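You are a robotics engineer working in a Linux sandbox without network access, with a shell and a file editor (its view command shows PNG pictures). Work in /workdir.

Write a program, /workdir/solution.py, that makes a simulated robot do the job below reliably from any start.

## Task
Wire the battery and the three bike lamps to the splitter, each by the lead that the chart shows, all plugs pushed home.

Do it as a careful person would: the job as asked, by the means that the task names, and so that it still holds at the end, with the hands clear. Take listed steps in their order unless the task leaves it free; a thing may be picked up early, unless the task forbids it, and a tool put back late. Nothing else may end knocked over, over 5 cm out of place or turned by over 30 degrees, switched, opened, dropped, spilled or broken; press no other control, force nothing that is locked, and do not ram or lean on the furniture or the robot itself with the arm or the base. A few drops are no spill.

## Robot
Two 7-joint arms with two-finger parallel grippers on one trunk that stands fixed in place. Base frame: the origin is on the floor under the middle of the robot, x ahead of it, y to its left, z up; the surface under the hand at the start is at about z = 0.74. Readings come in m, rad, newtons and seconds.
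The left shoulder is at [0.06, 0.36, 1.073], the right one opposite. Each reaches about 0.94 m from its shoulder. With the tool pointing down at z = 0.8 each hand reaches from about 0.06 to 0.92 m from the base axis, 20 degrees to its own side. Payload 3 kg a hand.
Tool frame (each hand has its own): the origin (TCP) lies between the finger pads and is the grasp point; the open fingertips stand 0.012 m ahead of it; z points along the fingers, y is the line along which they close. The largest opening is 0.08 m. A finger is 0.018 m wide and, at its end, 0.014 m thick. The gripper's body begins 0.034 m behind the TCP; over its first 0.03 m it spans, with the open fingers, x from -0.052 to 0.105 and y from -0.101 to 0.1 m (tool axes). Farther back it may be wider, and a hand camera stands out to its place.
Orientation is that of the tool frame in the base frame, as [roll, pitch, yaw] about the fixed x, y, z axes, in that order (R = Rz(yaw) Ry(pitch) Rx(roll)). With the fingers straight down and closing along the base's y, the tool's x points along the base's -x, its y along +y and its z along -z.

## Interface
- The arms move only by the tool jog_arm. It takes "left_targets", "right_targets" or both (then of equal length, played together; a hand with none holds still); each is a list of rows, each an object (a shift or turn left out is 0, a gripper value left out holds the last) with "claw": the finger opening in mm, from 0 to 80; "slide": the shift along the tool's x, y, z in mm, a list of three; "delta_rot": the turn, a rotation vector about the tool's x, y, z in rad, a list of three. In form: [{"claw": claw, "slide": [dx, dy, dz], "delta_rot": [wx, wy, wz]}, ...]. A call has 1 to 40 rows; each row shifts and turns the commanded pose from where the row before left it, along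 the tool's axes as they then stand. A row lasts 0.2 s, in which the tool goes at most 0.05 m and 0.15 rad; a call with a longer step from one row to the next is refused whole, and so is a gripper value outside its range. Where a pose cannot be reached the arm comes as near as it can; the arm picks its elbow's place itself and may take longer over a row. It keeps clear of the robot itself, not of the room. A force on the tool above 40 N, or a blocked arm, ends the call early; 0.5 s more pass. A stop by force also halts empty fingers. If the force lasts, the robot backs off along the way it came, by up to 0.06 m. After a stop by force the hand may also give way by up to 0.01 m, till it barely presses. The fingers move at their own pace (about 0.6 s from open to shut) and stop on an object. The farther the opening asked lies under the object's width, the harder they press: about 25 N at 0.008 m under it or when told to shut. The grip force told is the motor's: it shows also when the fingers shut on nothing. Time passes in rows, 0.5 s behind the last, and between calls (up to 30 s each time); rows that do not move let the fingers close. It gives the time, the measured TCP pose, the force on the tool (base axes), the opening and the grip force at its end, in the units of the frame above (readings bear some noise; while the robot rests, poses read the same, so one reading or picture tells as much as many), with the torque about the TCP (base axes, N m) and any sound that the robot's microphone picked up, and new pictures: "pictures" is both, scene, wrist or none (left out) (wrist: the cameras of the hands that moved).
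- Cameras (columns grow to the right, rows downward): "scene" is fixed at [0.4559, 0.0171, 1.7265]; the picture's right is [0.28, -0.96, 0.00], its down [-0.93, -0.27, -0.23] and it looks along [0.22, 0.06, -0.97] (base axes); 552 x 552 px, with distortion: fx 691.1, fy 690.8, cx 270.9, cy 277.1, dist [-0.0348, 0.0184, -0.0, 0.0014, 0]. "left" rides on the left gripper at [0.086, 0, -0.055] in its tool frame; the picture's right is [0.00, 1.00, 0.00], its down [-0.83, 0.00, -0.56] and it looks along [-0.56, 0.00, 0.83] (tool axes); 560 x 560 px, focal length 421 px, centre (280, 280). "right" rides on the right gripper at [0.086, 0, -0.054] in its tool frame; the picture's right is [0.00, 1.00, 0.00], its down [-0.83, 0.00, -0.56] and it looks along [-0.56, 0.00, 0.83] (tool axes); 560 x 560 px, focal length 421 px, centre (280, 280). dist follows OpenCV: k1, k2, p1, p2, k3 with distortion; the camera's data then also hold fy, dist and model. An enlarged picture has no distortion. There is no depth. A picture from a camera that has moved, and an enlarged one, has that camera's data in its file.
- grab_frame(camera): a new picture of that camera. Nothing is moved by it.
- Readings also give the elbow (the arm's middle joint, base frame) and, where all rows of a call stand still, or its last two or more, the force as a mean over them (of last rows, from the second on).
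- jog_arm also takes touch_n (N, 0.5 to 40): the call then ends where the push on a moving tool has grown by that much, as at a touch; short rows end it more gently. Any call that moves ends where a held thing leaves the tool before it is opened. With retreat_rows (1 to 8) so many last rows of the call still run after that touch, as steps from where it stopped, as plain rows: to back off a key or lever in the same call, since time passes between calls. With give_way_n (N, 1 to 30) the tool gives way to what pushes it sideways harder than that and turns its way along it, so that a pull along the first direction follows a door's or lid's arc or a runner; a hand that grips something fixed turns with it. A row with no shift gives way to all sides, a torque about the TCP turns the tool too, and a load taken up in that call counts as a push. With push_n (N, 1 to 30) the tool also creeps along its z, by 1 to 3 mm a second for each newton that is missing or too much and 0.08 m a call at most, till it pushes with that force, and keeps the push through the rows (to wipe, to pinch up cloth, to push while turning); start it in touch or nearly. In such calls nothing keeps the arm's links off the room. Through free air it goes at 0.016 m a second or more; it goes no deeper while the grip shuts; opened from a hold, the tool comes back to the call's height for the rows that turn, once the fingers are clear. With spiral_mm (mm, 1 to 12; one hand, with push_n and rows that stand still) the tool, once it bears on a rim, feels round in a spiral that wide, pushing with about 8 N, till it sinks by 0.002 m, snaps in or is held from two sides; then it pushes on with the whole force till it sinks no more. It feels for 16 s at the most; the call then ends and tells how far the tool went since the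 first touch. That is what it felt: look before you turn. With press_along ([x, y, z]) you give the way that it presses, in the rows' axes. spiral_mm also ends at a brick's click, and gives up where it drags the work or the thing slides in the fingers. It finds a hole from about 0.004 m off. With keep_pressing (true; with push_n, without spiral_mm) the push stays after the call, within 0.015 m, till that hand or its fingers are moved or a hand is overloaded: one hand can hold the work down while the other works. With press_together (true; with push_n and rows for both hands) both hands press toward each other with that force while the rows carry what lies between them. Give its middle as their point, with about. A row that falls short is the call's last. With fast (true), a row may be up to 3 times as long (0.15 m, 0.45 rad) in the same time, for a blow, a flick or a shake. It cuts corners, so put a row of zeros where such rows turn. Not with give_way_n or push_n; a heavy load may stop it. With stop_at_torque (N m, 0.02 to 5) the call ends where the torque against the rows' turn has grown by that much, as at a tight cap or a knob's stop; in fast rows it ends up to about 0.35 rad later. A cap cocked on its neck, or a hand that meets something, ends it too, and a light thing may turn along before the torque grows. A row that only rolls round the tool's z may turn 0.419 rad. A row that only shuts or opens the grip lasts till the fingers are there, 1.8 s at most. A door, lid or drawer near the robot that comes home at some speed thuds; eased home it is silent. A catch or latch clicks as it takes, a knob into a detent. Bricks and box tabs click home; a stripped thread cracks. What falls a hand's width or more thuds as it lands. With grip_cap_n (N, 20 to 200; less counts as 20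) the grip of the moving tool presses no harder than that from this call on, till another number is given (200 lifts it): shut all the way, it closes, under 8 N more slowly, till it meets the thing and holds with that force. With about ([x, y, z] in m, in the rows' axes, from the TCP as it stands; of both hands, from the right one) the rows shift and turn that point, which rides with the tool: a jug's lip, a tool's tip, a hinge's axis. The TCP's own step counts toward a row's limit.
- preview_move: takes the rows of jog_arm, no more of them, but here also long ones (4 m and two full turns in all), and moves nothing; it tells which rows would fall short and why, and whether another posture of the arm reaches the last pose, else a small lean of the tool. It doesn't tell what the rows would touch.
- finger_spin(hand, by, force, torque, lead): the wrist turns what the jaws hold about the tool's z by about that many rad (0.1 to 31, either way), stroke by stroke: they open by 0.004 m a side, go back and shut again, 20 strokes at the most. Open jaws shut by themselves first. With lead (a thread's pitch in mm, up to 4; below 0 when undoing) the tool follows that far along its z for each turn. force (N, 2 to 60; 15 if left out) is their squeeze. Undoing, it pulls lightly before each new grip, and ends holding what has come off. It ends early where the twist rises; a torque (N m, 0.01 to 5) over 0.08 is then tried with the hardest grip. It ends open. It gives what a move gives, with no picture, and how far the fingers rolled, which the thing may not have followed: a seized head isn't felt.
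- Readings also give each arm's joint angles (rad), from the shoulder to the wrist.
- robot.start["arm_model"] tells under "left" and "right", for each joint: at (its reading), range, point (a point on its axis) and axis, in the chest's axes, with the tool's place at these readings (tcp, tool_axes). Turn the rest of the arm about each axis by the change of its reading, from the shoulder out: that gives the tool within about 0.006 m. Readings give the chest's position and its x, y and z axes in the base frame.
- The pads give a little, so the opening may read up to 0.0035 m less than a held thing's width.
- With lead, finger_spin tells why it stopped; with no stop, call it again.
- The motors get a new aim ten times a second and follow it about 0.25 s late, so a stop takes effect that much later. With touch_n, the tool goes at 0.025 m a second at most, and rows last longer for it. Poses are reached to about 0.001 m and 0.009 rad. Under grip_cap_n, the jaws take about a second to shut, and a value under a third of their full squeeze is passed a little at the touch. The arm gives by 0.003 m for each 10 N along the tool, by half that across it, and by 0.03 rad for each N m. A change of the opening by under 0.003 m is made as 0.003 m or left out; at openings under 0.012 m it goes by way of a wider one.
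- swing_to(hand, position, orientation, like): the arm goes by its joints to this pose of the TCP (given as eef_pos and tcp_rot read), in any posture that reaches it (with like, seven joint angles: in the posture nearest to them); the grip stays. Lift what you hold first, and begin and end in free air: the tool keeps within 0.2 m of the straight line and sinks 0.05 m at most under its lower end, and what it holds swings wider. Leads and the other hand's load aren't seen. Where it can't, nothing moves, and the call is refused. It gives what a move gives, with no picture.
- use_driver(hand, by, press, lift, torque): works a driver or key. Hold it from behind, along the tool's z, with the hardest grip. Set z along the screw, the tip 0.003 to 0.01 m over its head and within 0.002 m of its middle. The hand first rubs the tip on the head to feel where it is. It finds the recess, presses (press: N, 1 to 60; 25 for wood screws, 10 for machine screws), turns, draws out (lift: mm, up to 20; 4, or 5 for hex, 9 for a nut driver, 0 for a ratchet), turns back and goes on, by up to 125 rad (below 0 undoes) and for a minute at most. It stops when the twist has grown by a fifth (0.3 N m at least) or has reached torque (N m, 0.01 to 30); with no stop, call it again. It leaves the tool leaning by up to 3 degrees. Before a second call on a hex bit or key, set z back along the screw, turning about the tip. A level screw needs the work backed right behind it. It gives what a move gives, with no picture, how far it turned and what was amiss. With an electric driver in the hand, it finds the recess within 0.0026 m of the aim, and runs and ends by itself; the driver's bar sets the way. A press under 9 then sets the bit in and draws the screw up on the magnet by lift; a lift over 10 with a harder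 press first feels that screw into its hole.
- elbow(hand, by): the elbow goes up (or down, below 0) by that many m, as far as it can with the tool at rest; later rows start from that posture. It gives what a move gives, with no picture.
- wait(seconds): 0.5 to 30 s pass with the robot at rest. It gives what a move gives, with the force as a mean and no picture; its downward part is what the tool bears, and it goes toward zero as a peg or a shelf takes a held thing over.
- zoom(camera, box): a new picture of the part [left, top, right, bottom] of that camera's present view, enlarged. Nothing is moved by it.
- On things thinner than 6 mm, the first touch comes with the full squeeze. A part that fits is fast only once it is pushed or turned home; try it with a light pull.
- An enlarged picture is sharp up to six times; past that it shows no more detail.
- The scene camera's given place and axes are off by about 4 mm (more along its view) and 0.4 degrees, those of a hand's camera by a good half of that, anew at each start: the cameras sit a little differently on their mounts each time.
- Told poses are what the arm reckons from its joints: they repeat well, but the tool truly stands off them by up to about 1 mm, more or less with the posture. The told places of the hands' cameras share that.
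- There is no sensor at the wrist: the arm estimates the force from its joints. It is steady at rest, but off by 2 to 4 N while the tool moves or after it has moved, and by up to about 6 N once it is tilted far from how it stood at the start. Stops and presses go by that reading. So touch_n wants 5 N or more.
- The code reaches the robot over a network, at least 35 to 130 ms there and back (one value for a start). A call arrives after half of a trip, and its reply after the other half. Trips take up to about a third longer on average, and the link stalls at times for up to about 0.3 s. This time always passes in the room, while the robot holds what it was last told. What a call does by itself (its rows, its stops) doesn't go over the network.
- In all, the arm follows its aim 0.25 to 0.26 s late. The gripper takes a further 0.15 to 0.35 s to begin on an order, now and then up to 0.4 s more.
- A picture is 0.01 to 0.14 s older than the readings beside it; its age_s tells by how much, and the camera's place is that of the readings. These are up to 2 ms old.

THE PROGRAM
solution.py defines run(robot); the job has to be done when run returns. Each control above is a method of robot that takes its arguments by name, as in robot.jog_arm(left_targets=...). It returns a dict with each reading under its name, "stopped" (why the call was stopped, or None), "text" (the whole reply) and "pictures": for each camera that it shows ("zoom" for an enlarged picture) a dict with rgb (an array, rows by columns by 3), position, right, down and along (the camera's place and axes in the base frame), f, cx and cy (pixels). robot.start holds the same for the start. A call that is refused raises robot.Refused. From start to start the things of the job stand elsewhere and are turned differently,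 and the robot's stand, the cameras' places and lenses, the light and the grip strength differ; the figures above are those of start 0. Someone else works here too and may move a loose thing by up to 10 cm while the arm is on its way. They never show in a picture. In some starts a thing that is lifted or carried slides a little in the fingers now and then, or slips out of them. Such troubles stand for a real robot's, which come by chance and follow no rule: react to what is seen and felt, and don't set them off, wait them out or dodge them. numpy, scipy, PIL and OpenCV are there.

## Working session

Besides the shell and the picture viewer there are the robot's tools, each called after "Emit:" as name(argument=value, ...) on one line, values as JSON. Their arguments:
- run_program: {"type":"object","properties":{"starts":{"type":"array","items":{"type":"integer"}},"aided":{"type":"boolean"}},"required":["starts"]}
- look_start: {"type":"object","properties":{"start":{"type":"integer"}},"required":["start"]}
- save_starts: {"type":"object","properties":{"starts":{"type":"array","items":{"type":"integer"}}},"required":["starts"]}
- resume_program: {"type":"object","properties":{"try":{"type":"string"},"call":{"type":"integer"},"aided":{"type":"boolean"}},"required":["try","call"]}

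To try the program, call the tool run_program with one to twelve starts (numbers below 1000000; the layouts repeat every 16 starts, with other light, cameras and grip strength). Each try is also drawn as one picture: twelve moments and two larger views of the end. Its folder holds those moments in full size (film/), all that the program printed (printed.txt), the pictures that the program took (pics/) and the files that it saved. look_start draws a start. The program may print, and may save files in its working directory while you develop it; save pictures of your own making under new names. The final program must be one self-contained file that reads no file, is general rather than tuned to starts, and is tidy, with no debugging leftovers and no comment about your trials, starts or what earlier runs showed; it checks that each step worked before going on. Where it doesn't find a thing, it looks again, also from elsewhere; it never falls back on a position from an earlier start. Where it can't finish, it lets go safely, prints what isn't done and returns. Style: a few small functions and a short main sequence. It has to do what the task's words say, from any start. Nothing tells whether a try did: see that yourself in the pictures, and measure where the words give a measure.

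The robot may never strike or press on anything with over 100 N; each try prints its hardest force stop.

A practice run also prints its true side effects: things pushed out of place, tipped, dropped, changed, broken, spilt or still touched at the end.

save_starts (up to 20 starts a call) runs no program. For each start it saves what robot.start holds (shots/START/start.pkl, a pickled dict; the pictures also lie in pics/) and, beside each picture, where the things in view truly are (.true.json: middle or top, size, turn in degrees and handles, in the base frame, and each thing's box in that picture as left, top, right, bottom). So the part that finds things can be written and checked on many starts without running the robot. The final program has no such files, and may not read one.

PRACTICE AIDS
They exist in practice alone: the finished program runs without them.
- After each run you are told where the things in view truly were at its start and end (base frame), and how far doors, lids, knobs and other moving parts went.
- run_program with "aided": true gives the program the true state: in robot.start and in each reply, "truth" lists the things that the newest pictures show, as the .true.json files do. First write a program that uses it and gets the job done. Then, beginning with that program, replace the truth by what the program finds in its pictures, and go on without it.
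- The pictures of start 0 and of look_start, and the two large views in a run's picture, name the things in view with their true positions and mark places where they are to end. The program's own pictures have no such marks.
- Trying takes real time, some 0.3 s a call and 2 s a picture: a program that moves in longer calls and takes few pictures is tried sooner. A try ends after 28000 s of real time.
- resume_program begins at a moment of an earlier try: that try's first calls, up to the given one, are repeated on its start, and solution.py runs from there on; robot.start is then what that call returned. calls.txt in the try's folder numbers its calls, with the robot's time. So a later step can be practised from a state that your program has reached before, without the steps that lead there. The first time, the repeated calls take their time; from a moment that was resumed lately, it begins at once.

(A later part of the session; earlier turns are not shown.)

```bash
cd /workdir && ls runs | tail -15 && ls runs/052_start114 && cat runs/052_start114/notes.txt | head -120 && wc -l dev/main.py
```

```text
047_start105
048_start105
049_start73
050_start105
051_start73
052_start112
052_start114
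052_start115
052_start119
052_start121
052_start137
052_start153
052_start169
052_start185
052_start201
calls.txt
film
film.png
log.pkl
map00.png
map01.png
map02.png
map03.png
map04.png
map05.png
map06.png
map07.png
map08.png
map09.png
map10.png
map11.png
map12.png
map13.png
map14.png
map15.png
map16.png
map17.png
map18.png
map19.png
map20.png
map21.png
map22.png
map23.png
map24.png
map25.png
notes.txt
pics
printed.txt
solution.py
[5s #2] board [ 0.615 -0.018  0.74   0.   ] 0.5575 (array([ 0.6115, -0.0202,  0.7408, -0.0004]), array([ 0.6129, -0.02  ,  0.7404, -0.0055])) (np.float64(0.4250667989253998), np.float64(0.42118239402770996)) {'left': array([ 0.0028, -0.0003,  0.0045]), 'right': array([-0.0014, -0.0017,  0.0013])}
[6s #3] map 0 r(-78,-134,-100) r(-15,265,83) y(-139,-145,-98) y(-103,257,85) b(-33,-205,-90) b(-41,201,90) w(-95,-253,-79) w(-169,143,97)
[6s #3] move carry_plug L c=-0.22 w(-169,143,97) at(-169,141,97) to(-225,176)
[12s #4] hover [-0.3  0.3  0. ] -0.2512 0.9561
[16s #6] above 0.0001
[18s #7] gap 0.0119
[28s #12] map 1 r(-77,-135,-100) r(-16,264,83) y(-139,-145,-98) y(-104,256,84) b(-33,-205,-89) b(-41,200,90) w(-98,-201,-77) w(-224,179,94)
[28s #12] move rake R c=-0.14 w(-98,-201,-77) at(-71,-194,0) to(-110,-180)
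[38s #15] above -0.0002
[44s #17] map 2 r(-77,-134,-100) r(-16,265,81) y(-139,-145,-99) y(-104,256,85) b(-32,-205,-90) b(-42,200,89) w(-120,-205,-90) w(-224,182,99)
[44s #17] move carry_plug R c=-0.22 w(-120,-205,-90) at(-120,-203,-90) to(-225,-224)
[50s #18] hover [-0.4 -0.7  0. ] -0.3445 0.9368
[54s #20] above 0.0001
[55s #21] gap 0.0117
[66s #26] map 3 r(-78,-134,-100) r(-16,265,82) y(-139,-145,-97) y(-104,256,85) b(-33,-205,-89) b(-41,201,90) w(-227,-226,-91) w(-224,178,98)
[66s #26] move carry_plug R c=-0.15 y(-139,-145,-97) at(-139,-143,-97) to(-190,-176)
[71s #27] hover [-0.1  2.8  3.2] -0.7155 0.9758
[75s #29] above -0.0000
[76s #30] gap 0.0116
[86s #35] map 4 r(-78,-135,-100) r(-15,264,83) y(-190,-181,-91) y(-110,210,75) b(-33,-204,-89) b(-41,200,90) w(-227,-226,-90) w(-224,177,96)
[86s #35] move carry_plug L c=-0.09 y(-110,210,75) at(-110,208,85) to(-190,224)
[91s #36] unwound left [ 0.4 -0.  -0.   2.2  0.1  1.2  0.4] [-124.5  180.3  286.5    6.9 -250. ]
[94s #37] hover [-0.1  0.3  0. ] -0.2007 0.9551
[98s #39] above 0.0003
[100s #40] gap 0.0116
[110s #45] map 5 r(-78,-134,-100) r(-14,265,84) y(-189,-176,-96) y(-190,227,91) b(-33,-205,-88) b(-40,201,90) w(-227,-226,-91) w(-224,178,97)
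[110s #45] move rake R c=0.00 r(-78,-134,-100) at(-54,-127,0) to(-110,-118)
[119s #48] above -0.0004
[125s #50] map 6 r(-126,-122,-112) r(-16,265,83) y(-189,-176,-95) y(-190,227,92) b(-33,-205,-89) b(-41,200,89) w(-227,-226,-90) w(-224,178,97)
[125s #50] move carry_plug L c=-0.08 r(-126,-122,-112) at(-125,-120,-112) to(-156,-224)
[130s #51] hover [1.2 2.7 3.2] -0.4128 0.9814
[134s #53] above -0.0007
[135s #54] gap 0.0117
[146s #59] map 7 r(-157,-230,-92) r(-39,154,74) y(-189,-176,-96) y(-190,227,91) b(-35,-210,-91) b(-50,192,86) w(-227,-226,-90) w(-224,178,97)
[146s #59] move rake L c=0.04 r(-39,154,74) at(-20,146,0) to(-110,136)
[155s #62] above -0.0000
[162s #64] map 8 r(-160,-240,-100) r(-123,159,96) y(-189,-176,-96) y(-190,228,91) b(-53,-210,-87) b(-136,186,98) w(-227,-226,-90) w(-224,178,98)
[162s #64] move carry_plug L c=-0.02 r(-123,159,96) at(-123,158,96) to(-156,176)
[167s #65] hover [-0.8  0.1  0. ] -2.0978 0.9574
[172s #68] above 0.0042
[174s #69] gap 0.0116
[182s #75] map 9 r(-157,-223,-98) r(-172,178,105) y(-189,-176,-95) y(-190,227,92) b(-69,-209,-70) b(-157,183,92) w(-227,-226,-90) w(-224,178,97)
[182s #75] move carry_cable L c=0.02 r(-172,178,105) at(-158,117,89) to(-156,176)
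[193s #79] above -0.0001
[194s #80] gap 0.0034
[205s #85] map 10 r(-163,-204,-116) r(-170,176,108) y(-189,-176,-96) y(-190,227,92) b(-72,-214,-75) b(-153,179,89) w(-227,-226,-90) w(-224,178,96)
[205s #85] move carry_plug L c=-0.08 r(-163,-204,-116) at(-162,-203,-116) to(-156,-224)
[210s #86] hover [ 0.1 -0.4  0. ] 0.0529 0.9551
[214s #88] above -0.0002
[215s #89] gap 0.0117
[226s #94] map 11 r(-157,-227,-92) r(-167,173,109) y(-189,-176,-96) y(-190,228,91) b(-73,-213,-66) b(-153,180,89) w(-227,-226,-90) w(-224,178,97)
[226s #94] move rake R c=0.08 b(-73,-213,-66) at(-48,-206,0) to(-110,-192)
[234s #97] above -0.0003
[240s #99] map 12 r(-156,-227,-91) r(-168,173,109) y(-189,-176,-97) y(-190,228,91) b(-119,-223,-83) b(-153,180,89) w(-226,-226,-91) w(-224,178,97)
[240s #99] move carry_cable L c=0.31 b(-153,180,89) at(-123,-108,80) to(-121,224)
[251s #103] above 0.0003
[252s #104] gap 0.0029
[267s #109] map 13 r(-157,-228,-96) r(-160,176,97) y(-189,-176,-96) y(-190,227,92) b(-120,-184,-90) b(-132,155,25) w(-226,-226,-91) w(-224,178,97)
[267s #109] move plug_in R c=-0.03 b(-132,155,25) at(-134,154,15) to(0,-57)
[271s #110] hover [ 0.2 -0.4  0. ] -0.1586 0.8821
[275s #112] above -0.0014
[276s #113] gap 0.0121
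[280s #114] expected [-2.  0.  6.]
[280s #114] ring BAR [ 0.4 -0.1] 0.4164 held [-3.3  0.   6. ] 0.2333
[285s #116] pushed 24 [ 14.    0.7  -0.9  -1.9 -14.1] True  it sank and bears again, or is held fro
[291s #120] tight [ 0.2  0.2  0.1 -1.2 -6. ] ): the force on the tool changed by as muc
[296s #123] map 14 r(-201,-211,-150) r(-80,-20,134) y(-190,-176,-97) y(-190,227,92) b(-124,-194,-30) w(-227,-226,-91) w(-224,178,97)
[296s #123] move plug_in R c=0.04 b(-124,-194,-30) at(-126,-193,-40) to(0,-133)
[299s #124] hover [ 0.1 -0.7  0. ] 0.3400 0.9392
[304s #127] above 0.0017
[305s #128] gap 0.0117
[308s #129] expected [-2.   0.  10.3]
[308s #129] ring bar lamp [ 0.8 -1. ] 0.1939 held [-3.4  0.   9.6] 0.7456
[314s #131] pushed 24 [ 11.8   0.8   0.5   7.1 -60. ] True  it sank and bears again, or is held fro
[319s #135] tight [ 0.3  0.1  0.   2.  -4. ] ): the force on the tool changed by as muc
[323s #138] map 15 r(-204,-212,175) r(-76,-20,133) y(-189,-177,-96) y(-190,227,92) w(-231,-226,-92) w(-224,178,96)
[323s #138] move plug_in R c=0.01 r(-204,-212,175) at(-202,-213,185) to(0,19)
[331s #139] hover [-0.1  0.1  0. ] -0.1429 0.9474
[334s #142] above 0.0089
[334s #142] trouble the fingers came down on something
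[342s #145] map 16 r(-204,-212,175) r(-76,-20,133) y(-189,-176,-95) y(-190,227,92) w(-231,-226,-92) w(-225,177,98)
[342s #145] move carry_plug R c=0.07 r(-204,-212,175) at(-202,-213,185) to(-146,-201)
[350s #146] hover [0.2 0.  0. ] 0.7691 0.9370
[354s #148] above 0.0001
[355s #149] gap 0.0117
[375s #155] map 17 r(-144,-199,11) r(-72,-17,131) y(-188,-177,-94) y(-190,227,92) w(-235,-227,-96) w(-224,177,96)
[375s #155] move plug_in R c=0.05 r(-144,-199,11) at(-146,-199,11) to(0,19)
[380s #156] unwound right [ 0.4 -0.1 -0.   2.2  0.1  1.2  0.3] [-125.6 -181.   285.    -4.9 -264. ]
[383s #157] hover [ 0.4 -0.5  0. ] -0.2371 0.9415
[388s #160] above 0.0017
[389s #161] gap 0.0117
[393s #162] expected [-2.8  0.   9.9]
[393s #162] ring IN [ 0.7 -0.4] 0.5007 held [-3.1  0.   9.9] -0.1606
[405s #164] pushed 24 [ 14.6  -0.2  -0.7  16.7 -55.2] True  it sank and bears again, or is held fro
[410s #168] tight [ 0.1  0.2  0.1 -2.  -7. ] ): the force on the tool changed by as muc
[416s #171] map 18 r(-72,-15,131) y(-188,-176,-94) y(-190,228,93) w(-235,-227,-97) w(-224,177,97)
[416s #171] move plug_in L c=-0.04 y(-188,-176,-94) at(-188,-174,-94) to(0,57)
[421s #172] hover [0.2 2.8 3.2] -0.3631 0.9795
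[425s #174] above -0.0013
[426s #175] gap 0.0121
[431s #176] expected [-2.1 -0.   2.9]
[431s #176] ring TAIL [ 1.3 -0. ] 0.3296 held [-4.   0.   5.1] 0.5464
[437s #178] pushed 24 [ 12.7   0.5   0.5  -5.1 -24.5] True it sank and bears again, or is held from
[443s #182] tight [ 0.1  0.1  0.  -2.  -3. ] : the force on the tool changed by as much
[448s #185] map 19 r(-72,-16,132) y(-190,229,70) w(-235,-227,-98) w(-225,176,96)
[448s #185] move plug_in L c=-0.04 y(-190,229,70) at(-191,227,70) to(0,128)
[452s #186] hover [-1.3 -2.1  3.2] -0.1033 0.9817
[457s #188] above -0.0007
[458s #189] gap 0.0121
[462s #190] expected [-2.3 -0.   3.5]
[462s #190] ring tail lamp [ 1.5 -0.1] 0.3728 held [-3.  -0.   5.3] 0.6327
[467s #192] pushed 24 [ 11.5   0.3   0.3  -5.3 -25. ] True it sank and bears again, or is held from
[472s #196] tight [ 0.1 -0.1  0.1  1.  -7. ] : the force on the tool changed by as much
[478s #199] map 20 r(-72,-16,131) w(-235,-227,-98) w(-225,177,93)
[478s #199] move plug_in R c=-0.04 w(-225,177,93) at(-225,175,93) to(0,-19)
[483s #200] hover [0.1 0.3 0. ] 0.1992 0.9407
[488s #202] above -0.0003
[489s #203] gap 0.0119
[493s #204] expected [-1.   0.   7.1]
[493s #204] ring HELMET [ 0.5 -0.3] 0.5113 held [-0.8  0.   7. ] -0.2989
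878 dev/main.py
```

```bash
cd /workdir && sed -n 1,420p dev/main.py
```

```text
"""Wires the battery and the three lamps to the splitter.

The hand is too wide to come down on a plug near the units, so the leads are first laid out in
lanes in front of the board. Then each lead is plugged in, and all plugs are checked by hand and eye.
Once the board is found, all is reckoned in its frame: the origin is on the table under the middle
of the splitter's face, x points into the face and y to the left. A pose is (x, y, z, yaw, tilt).
"""
from collections import namedtuple
from contextlib import suppress

import cv2
import numpy as np
from scipy import ndimage, optimize
from scipy.spatial.transform import Rotation

SIDE = {'left': 1, 'right': -1}
SOCKETS = {'battery': 0.212, 'tail lamp': 0.128, 'TAIL': 0.057, 'IN': 0.019,  # y along the board
           'HELMET': -0.019, 'BAR': -0.057, 'bar lamp': -0.133, 'helmet lamp': -0.212}
CHART = {'red': ('IN', 'battery'), 'yellow': ('TAIL', 'tail lamp'),  # as printed on the set's wiring chart
         'blue': ('BAR', 'bar lamp'), 'white': ('HELMET', 'helmet lamp')}
TABLE_Z, SOCKET_Z = 0.74, 0.042
PLUG_RADIUS, PLUG_HALF, PIN = 0.0065, 0.013, 0.009
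CABLE_RADIUS, LEAD_LENGTH = 0.00225, 0.40
FINGERTIP, FINGER_ROOM, REACH = 0.012, 0.004, 0.79
EASY = 0.05  # the cost of a move, reckoned in metres of cable, up to which a grip counts as clean
PAD_EDGES = [((8.6, 9.0, 7.5), (8.8, 9.1, -4.5), (0, 1, 0)),  # mm: two ends, and the way out of the pad
             ((7.3, 7.8, -6.0), (-6.7, 7.7, -5.9), (0, 1, 0)),
             ((-8.15, 1.5, -5.9), (-8.15, 6.5, -5.9), (-0.6, 0, -0.8)),
             ((7.3, 2.0, 11.1), (7.3, 7.0, 11.1), (0.6, 0, 0.8))]
PLUG_RIMS = [(12.5, 6.3, (-0.7, 0.7), (0.6, 0.8)),  # mm along the plug, radius, arc from the top, way to the dark side
             (-13.95, 4.0, (-1.2, 1.2), (-0.6, -0.8)),
             (-24.3, 2.3, (-0.6, 0.6), (0.6, 0.8)),
             (-11.5, 6.65, (-2.1, -1.5), (0, 1)), (-11.5, 6.65, (1.5, 2.1), (0, 1))]
GRID = np.stack(np.meshgrid(np.arange(-0.36, -0.0065, 0.001), np.arange(-0.42, 0.52, 0.001), 0.004,
                            indexing='ij'), -1)[:, :, 0]  # the millimetre cells of the table's maps

Plug = namedtuple('Plug', 'colour at heading')  # heading is None where only the cable's end is seen
Table = namedtuple('Table', 'plugs seated paint clutter bulky front')
Move = namedtuple('Move', 'cost skill hand pose plug goal')


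class Trouble(Exception):
    """A step did not go as planned."""


def note(*words):
    pass


# ---------------------------------------------------------------- geometry and pictures

def direction(heading):
    return np.array([np.cos(heading), np.sin(heading), 0])


def tool_axes(yaw, tilt):
    return Rotation.from_euler('yz', [np.pi - tilt, yaw]).as_matrix()


def wrist_yaw(hand, yaw):
    """The same heading, counted within the turn that this wrist has."""
    middle = -SIDE[hand] * np.radians(58)
    return (yaw - middle + np.pi) % (2 * np.pi) - np.pi + middle


def climb(score, start, steps, tolerance=0.03):
    """The nearby maximum of score, and its value."""
    simplex = np.vstack([np.zeros(len(steps)), np.eye(len(steps))])
    best = optimize.minimize(lambda p: -score(start + p * steps), simplex[0], method='Nelder-Mead',
                             options={'initial_simplex': simplex, 'xatol': tolerance, 'fatol': np.inf})
    return start + best.x * steps, -best.fun


def lattice(*ranges):
    return np.stack(np.meshgrid(*ranges), -1).reshape(-1, len(ranges))


class View:
    """A picture, with its camera moved by shift and placed in the frame (origin, axes)."""

    def __init__(self, picture, origin, axes, shift):
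        told = np.array([picture['right'], picture['down'], picture['along']])
        self.axes = told @ axes
        self.eye = (picture['position'] + shift @ told - origin) @ axes
        self.f, self.centre = picture['f'], np.array([picture['cx'], picture['cy']]) - 0.5
        self.rgb = picture['rgb'].astype(np.float32)

    def sample(self, image, points):
        """The image's values where these points appear; nan outside it."""
        local = (points - self.eye) @ self.axes.T
        pixels = (self.centre + self.f * local[..., :2] / np.maximum(local[..., 2:], 1e-3)).astype(np.float32)
        values = cv2.remap(image, pixels.reshape(-1, *pixels.shape[-2:]), None, cv2.INTER_LINEAR, borderValue=np.nan)
        return values.reshape(points.shape[:-1])

    def shade(self, blur):
        return cv2.GaussianBlur(np.log(self.rgb.mean(axis=2) + 10), (0, 0), blur)

    def table_colour(self):
        red, green, blue = np.moveaxis(self.rgb, -1, 0)
        return np.median(self.rgb[(green > 1.15 * red) & (green > 1.05 * blue) & (green > 30)], axis=0)

    def masks(self, table_colour):
        """Where each colour shows, judged against the table's own colour."""
        image = cv2.GaussianBlur(self.rgb, (0, 0), 0.7) / table_colour + 0.02
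        level = image[..., 1]
        warm, cool = image[..., 0] / level, image[..., 2] / level
        masks = {'red': (warm > 2.2) & (cool > 0.8) & (cool < 1.6),
                 'yellow': (warm > 1.3) & (warm < 2.3) & (cool < 0.52),
                 'blue': (warm < 1.2) & (cool > 1.7),
                 'white': (warm > 1.14) & (warm < 1.6) & (cool > 0.95) & (cool < 1.45) & (level > 0.9),
                 'black': (warm > 1.1) & (warm < 1.9) & (cool > 0.95) & (cool < 1.7) & (level < 0.5),
                 'table': (abs(warm - 1) < 0.13) & (abs(cool - 1) < 0.16)}
        return {name: mask.astype(np.float32) for name, mask in masks.items()}


# ---------------------------------------------------------------- the robot

class Arms:
    """The robot, with its poses and pictures given in the board's frame, and what it has done so far."""

    def __init__(self, robot):
        self.robot, self.reply = robot, robot.start
        self.origin, self.axes = np.zeros(3), np.eye(3)
        self.shift = {hand: np.zeros(3) for hand in SIDE}
        self.table_colour, self.plugged, self.seats, self.tried = {}, set(), {}, []

    def tool(self, hand):
        return (np.array(self.reply[hand + '_eef_pos']),
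                Rotation.from_euler('xyz', self.reply[hand + '_tcp_rot']).as_matrix())

    def pose(self, hand):
        at, axes = self.tool(hand)
        axes = self.axes.T @ axes
        yaw = wrist_yaw(hand, np.arctan2(-axes[0, 1], axes[1, 1]))
        return np.r_[(at - self.origin) @ self.axes, yaw, np.arcsin(-axes[2, 0])]

    def gap(self, hand):
        return self.reply[hand + '_finger_gap']

    def view(self, hand):
        return View(self.reply['pictures'][hand], self.origin, self.axes, self.shift[hand])

    def stretch(self, hand, *points):
        """How far the farthest of these points is from the shoulder, along the floor."""
        shoulder = (np.array([0.06, 0.36 * SIDE[hand], 0]) - self.origin) @ self.axes
        distances = [np.linalg.norm((point - shoulder)[..., :2], axis=-1) for point in points]
        return np.max(np.broadcast_arrays(*distances), axis=0)

    def rows(self, hand, path, step, start=None):
        """The jog rows, at most a step long, that lead through these poses."""
        rows, last = [], self.pose(hand) if start is None else start
        axes = self.axes.T @ self.tool(hand)[1] if start is None else tool_axes(*start[3:])
        for goal in np.array(path, float):
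            count = 1 + int(max(np.linalg.norm((goal - last)[:3]) / step, np.linalg.norm((goal - last)[3:]) / 0.135))
            for pose in np.linspace(last, goal, count + 1)[1:]:
                turned = tool_axes(*pose[3:])
                rows.append({'slide': ((pose - last)[:3] @ axes * 1000).tolist(),
                             'delta_rot': Rotation.from_matrix(axes.T @ turned).as_rotvec().tolist()})
                last, axes = pose, turned
        return rows

    def jog(self, rows, **options):
        try:
            self.reply = self.robot.jog_arm(**{hand + '_targets': own for hand, own in rows.items()}, **options)
        except self.robot.Refused as refusal:
            raise Trouble(refusal)
        return self.reply['stopped']

    def move(self, paths, step=0.04, opening=None, look=False):
        """Takes each hand through its poses; opening goes to the first hand."""
        ends = {hand: path[-1:] for hand, path in paths.items()}
        if self.follow(paths, step, opening, look) and self.follow(ends, step, None, look):
            raise Trouble('a hand fell short')

    def follow(self, paths, step, opening, look):
        """Plays the paths together; tells whether a hand ended off its last pose."""
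        rows = {hand: self.rows(hand, path, step) for hand, path in paths.items()}
        count = max(len(own) for own in rows.values())
        rows = {hand: own + [{}] * (count - len(own)) for hand, own in rows.items()}
        if opening is not None:
            rows[next(iter(rows))][0]['claw'] = opening * 1000
        for first in range(0, count, 40):
            pictures = 'wrist' if look and first + 40 >= count else 'none'
            if self.jog({hand: own[first:first + 40] for hand, own in rows.items()}, pictures=pictures):
                raise Trouble(self.reply['stopped'])
        misses = [self.pose(hand) - path[-1] for hand, path in paths.items()]
        return any(np.linalg.norm(miss[:3]) > 0.005 or np.linalg.norm(miss[3:]) > 0.05 for miss in misses)

    def unwind(self, hand):
        """Once the shoulder has turned far, swings the arm back to its first posture, with the tool where it is."""
        if abs(self.reply[hand + '_joint angles'][0]) > 1.5:
            with suppress(self.robot.Refused):
                self.reply = self.robot.swing_to(hand=hand, position=self.reply[hand + '_eef_pos'],
                                                 orientation=self.reply[hand + '_tcp_rot'],
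                                                 like=self.robot.start[hand + '_joint angles'])
            note('unwound', hand, np.array(self.reply[hand + '_joint angles']), self.pose(hand) * 1000)

    def grip(self, hand, opening):
        self.jog({hand: [{'claw': opening * 1000}]})

    def lower(self, hand, pose, beyond=0.0):
        """Creeps down to the pose or so far beyond it, and backs off from a touch; gives how far above it that was."""
        near = raised(pose, 0.005)
        rows = self.rows(hand, [near], 0.0025) + self.rows(hand, [raised(pose, -beyond)], 0.0006, near)
        touched = self.jog({hand: rows}, touch_n=6)
        above = self.pose(hand)[2] - pose[2]
        if touched:
            self.jog({hand: [{'slide': [0, 0, -1]}]})
        return above


def at_height(pose, z):
    return np.r_[pose[:2], z, pose[3:]]


def raised(pose, by):
    return at_height(pose, pose[2] + by)


def aside(hand):
    """The path that takes the other hand out of this one's way."""
    other = 'right' if hand == 'left' else 'left'
    return {other: [(-0.22, 0.5 * SIDE[other], 0.3, 0, 0)]}


# ---------------------------------------------------------------- finding the board

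def camera_shift(arms, hand):
    """How far the hand's camera sits off its told place, from where it sees the finger pads."""
    view = View(arms.reply['pictures'][hand], *arms.tool(hand), np.zeros(3))
    edges = np.vstack([np.linspace(a, b, 12) for a, b, _ in PAD_EDGES]) / 1000 + (0, arms.gap(hand) / 2, 0)
    out = 0.0003 * np.repeat([edge[2] for edge in PAD_EDGES], 12, axis=0)
    inside, outside = (np.vstack([points, points * (1, -1, 1)]) for points in (edges - out, edges + out))

    def contrast(shade, shift):
        step = view.sample(shade, outside - shift) - view.sample(shade, inside - shift)
        return np.nan_to_num(np.clip(step, -0.2, 0.6)).mean(axis=-1)

    shifts, sharp = lattice(*[np.arange(-0.0077, 0.008, 0.0007)] * 3), view.shade(0.8)
    rough = shifts[contrast(view.shade(2.0), shifts[:, None]).argmax()]
    return view.axes @ climb(lambda shift: contrast(sharp, shift), rough, [0.0004] * 3)[0]


def face_contrast(view, shade, boards, sockets, light, darks):
    """For boards (x, y, z, yaw): how much brighter the spots 'light' round each socket are than 'darks'."""
    x, y, z, yaw = np.moveaxis(boards[..., None, :], -1, 0)

    def brightness(spots):
        across, up = np.add.outer(sockets, spots[:, 0]).ravel(), np.tile(spots[:, 1], len(sockets))
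        return view.sample(shade, np.stack([x - np.sin(yaw) * across, y + np.cos(yaw) * across, z + SOCKET_Z + up], -1))

    step = brightness(light) - np.max([brightness(dark) for dark in darks], axis=0)
    return np.nan_to_num(0.7 * np.tanh(np.maximum(step, -0.3) / 0.7)).mean(axis=-1)


def search_labels(views):
    """The board's rough place, from its row of white labels."""
    light, *darks = (lattice(np.linspace(-0.015, 0.015, 5), up) for up in (0.016, 0.002, -0.016, 0.027))
    sockets, shades, best = np.array(list(SOCKETS.values())), [view.shade(2.0) for view in views], (-1, None)
    for yaw in np.radians(np.arange(-12, 12.1, 1.5)):
        boards = lattice(np.arange(0.5, 0.9, 0.005), np.arange(-0.25, 0.3, 0.008), TABLE_Z, yaw)
        scores = sum(face_contrast(v, s, boards, sockets, light, darks) for v, s in zip(views, shades))
        best = max(best, (scores.max(), tuple(boards[scores.argmax()])))
    return np.array(best[1]), best[0]


def fit_rings(view, board, sockets, free):
    """The board's exact place, from the metal rings of these sockets; free tells which values may change."""
    around = np.linspace(0, 2 * np.pi, 24, endpoint=False)
    light, *darks = (radius * np.c_[np.cos(around), np.sin(around)] for radius in (0.0076, 0.0054, 0.0096))
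    shade, steps = view.shade(1.2), np.multiply(free, (0.0015, 0.002, 0.002, 0.006))

    def score(boards):
        return face_contrast(view, shade, boards, sockets, light, darks)

    boards = board + lattice(*[np.unique(step * np.arange(-4, 5)) for step in steps])
    return climb(score, boards[score(boards).argmax()], steps / 2)


def find_board(arms):
    """Calibrates the hands' cameras and sets the frame on the board."""
    shifts = [[camera_shift(arms, hand) for hand in SIDE]]

    def look(paths):
        arms.move(paths, look=True)
        shifts.append([camera_shift(arms, hand) for hand in SIDE])
        arms.shift = dict(zip(SIDE, np.median(shifts, axis=0)))
        return [arms.view(hand) for hand in SIDE]

    for ahead, apart in ((0.45, 0.2), (0.38, 0.17), (0.52, 0.24)):
        board, score = search_labels(look({hand: [(ahead, apart * side, 1.05, 0, 0)] for hand, side in SIDE.items()}))
        if score < 0.25:
            continue
        axes = Rotation.from_euler('z', board[3]).as_matrix()
        views = look({hand: [np.r_[board[:3] + axes @ (-0.13, 0.15 * side, 0.16), board[3], 0.26]]
                      for hand, side in SIDE.items()})
        halves = np.array(list(SOCKETS.values())).reshape(2, 4)
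        fits, scores = zip(*(fit_rings(view, board, half, (1, 1, 1, 1)) for view, half in zip(views, halves)))
        note('board', board, score, fits, scores, arms.shift)
        if min(scores) > 0.15:
            left, right = (fit[:3] + half.mean() * direction(fit[3] + np.pi / 2) for fit, half in zip(fits, halves))
            yaw = np.arctan2(right[0] - left[0], left[1] - right[1])
            arms.origin, arms.axes = (left + right) / 2, Rotation.from_euler('z', yaw).as_matrix()
            return
    raise Trouble('the board was not found')


# ---------------------------------------------------------------- finding the leads

def outline(eye, at, axis, grow):
    """Points on the outline of a plug's body as seen from eye, grown by so much."""
    side = np.cross(axis, at - eye)
    side /= np.linalg.norm(side)
    over = np.cross(axis, side) * np.sign((at - eye) @ axis)
    radius, half = PLUG_RADIUS + grow, PLUG_HALF + grow
    run, front = np.linspace(-0.011, 0.012, 8)[:, None], np.linspace(-1.2, 1.2, 9)[:, None]
    rear = np.c_[[-1.15, -1.0, -0.85, 0.85, 1.0, 1.15]]
    return at + np.vstack([run * axis + radius * side, run * axis - radius * side,
                           half * axis + radius * (np.sin(front) * side + np.cos(front) * over),
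                           (0.0005 - half) * axis + (radius - 0.0005) * (np.sin(rear) * side - np.cos(rear) * over)])


def fit_plug(view, masks, colour, at, headings, pitches=(0,)):
    """The plug of this colour near that place, and how well it fits (0 to 1).

    Its cable may hold it nose down, and other leads may hide parts of it, which then count for half.
    """
    blur = 0.0007 * view.f / np.linalg.norm(at - view.eye)
    others = cv2.dilate(sum(masks[name] for name in CHART if name != colour), None) * (1 - masks[colour])
    paint, filled, black = (cv2.GaussianBlur(mask, (0, 0), blur) for mask in
                            (masks[colour], masks[colour] + others / 2, np.maximum(masks['black'], others / 2)))

    def placed(guess, pitch):
        return np.r_[guess[:2], at[2] + PLUG_HALF * np.sin(pitch)], -tool_axes(guess[2], -pitch)[:, 0]

    def score(guess, pitch, band):
        middle, axis = placed(guess, pitch)
        inside = view.sample(filled, outline(view.eye, middle, axis, -band))
        outside = view.sample(paint, outline(view.eye, middle, axis, band))
        sleeve = view.sample(black, middle - np.outer([0.018, 0.020, 0.022], axis))
        behind, ahead = (view.sample(paint, middle + np.outer([0.026, 0.028, 0.030], way * axis)) for way in (-1, 1))
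        return np.nan_to_num(0.7 * (inside - outside).mean() + 0.2 * sleeve.mean() + 0.1 * (behind - ahead).mean())

    def fit(pitch):
        starts = sorted((np.r_[at[:2], heading] for heading in headings), key=lambda guess: -score(guess, pitch, 0.003))
        rough = max((climb(lambda guess: score(guess, pitch, 0.003), start, [0.003, 0.003, 0.15], 0.1)
                     for start in starts[:4]), key=lambda result: result[1])[0]
        fine, sharpness = climb(lambda guess: score(guess, pitch, 0.001), rough, [0.0007, 0.0007, 0.04])
        return sharpness - 0.1 * pitch, Plug(colour, placed(fine, pitch)[0], fine[2]), score(fine, pitch, 0.002)

    return max(map(fit, pitches), key=lambda result: result[0])[1:]


def held_plug(arms, hand, expected):
    """Where the held plug sits in the tool's axes, and the tilt that makes it level, from the rims seen on it."""
    view = View(arms.reply['pictures'][hand], *arms.tool(hand), arms.shift[hand])

    def rims(grow):
        return np.array([(along + grow * out[0], *(radius + grow * out[1]) * np.array([np.sin(angle), np.cos(angle)]))
                         for along, radius, arc, out in PLUG_RIMS for angle in np.linspace(*arc, 9)]) / 1000

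    def score(guesses, image, points):
        turns = np.array([tool_axes(0, tilt) for tilt in guesses[:, 3]])
        light, dark = (view.sample(image, expected + guesses[:, None, :3] + own @ turns) for own in points)
        return np.sqrt(np.nan_to_num(light - dark).clip(0) + 2).mean(axis=1) - 3e4 * (guesses[:, :3] ** 2).sum(axis=1)

    soft, sharp = (cv2.GaussianBlur(view.rgb.max(axis=2), (0, 0), blur) for blur in (2.5, 1.0))
    guesses = lattice(np.linspace(-0.008, 0.008, 21), 0, np.linspace(-0.0056, 0.0056, 15), np.linspace(-0.24, 0.24, 13))
    rough, near = guesses[score(guesses, soft, (rims(-0.8), rims(0.8))).argmax()], (rims(-0.4), rims(0.4))
    fine = climb(lambda guess: score(guess[None], sharp, near)[0], rough, [0.0005, 0.0003, 0.0005, 0.02])[0]
    return expected + fine[:3] * (1, 0, 1), fine[3]


def loose_plugs(view, masks, colour, top):
    """Fits a plug wherever this colour, together with what lies across it, is too thick for a cable."""
    own, bare = (view.sample(masks[name], GRID) > 0.5 for name in (colour, 'table'))
    cores, count = ndimage.label(ndimage.distance_transform_edt(top & ~bare & ~thick_parts(~own, 9)) > 4.2)
    cores = [GRID[cores == index + 1] for index in range(count)]
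    return [fit_plug(view, masks, colour, np.r_[core.mean(axis=0)[:2], PLUG_RADIUS], np.arange(16) * np.pi / 8)
            for core in cores if 12 < len(core) < 500]


def distinct(fits):
    """The plugs that fit well, each only once."""
    plugs = []
    for plug, score in sorted(fits, key=lambda fit: -fit[1] + 0.1 * abs(fit[0].at[1])):
        if score > 0.5 and all(np.linalg.norm(plug.at - other.at) > 0.012 for other in plugs):
            plugs.append(plug)
    return plugs


def sits_in(view, paint, name):
    """Whether a plug's body of this paint shows right in front of the socket."""
    body = lattice(np.linspace(-0.023, -0.003, 8), SOCKETS[name] + np.linspace(-0.003, 0.003, 3), SOCKET_Z)
    return np.nan_to_num(view.sample(paint, body)).mean() > 0.6


def table_top(green):
    """The map's cells that belong to the table."""
    green = cv2.morphologyEx(green.astype(np.uint8), cv2.MORPH_OPEN, np.ones((9, 9)))
    return cv2.fillConvexPoly(np.zeros_like(green), cv2.convexHull(cv2.findNonZero(green)), 1) > 0


def without_specks(flat):
    blobs, _ = ndimage.label(ndimage.binary_opening(flat, np.ones((2, 2))))
    return (blobs > 0) & (np.bincount(blobs.ravel())[blobs] > 60)


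def thick_parts(flat, width):
    disc = cv2.getStructuringElement(cv2.MORPH_ELLIPSE, (width, width))
    return cv2.morphologyEx(flat.view(np.uint8), cv2.MORPH_OPEN, disc) > 0


def look_down(arms, nudge):
    """Looks down with both hands: the loose and the seated plugs, and maps of the leads and of all on the table."""
    arms.move({hand: [(-0.125 - nudge, (0.18 + nudge) * side, 0.285 + nudge, 0, -0.26)]
               for hand, side in SIDE.items()}, look=True)
    views = {hand: arms.view(hand) for hand in SIDE}
    arms.table_colour = {hand: view.table_colour() for hand, view in views.items()}
    masks = {hand: view.masks(arms.table_colour[hand]) for hand, view in views.items()}
```

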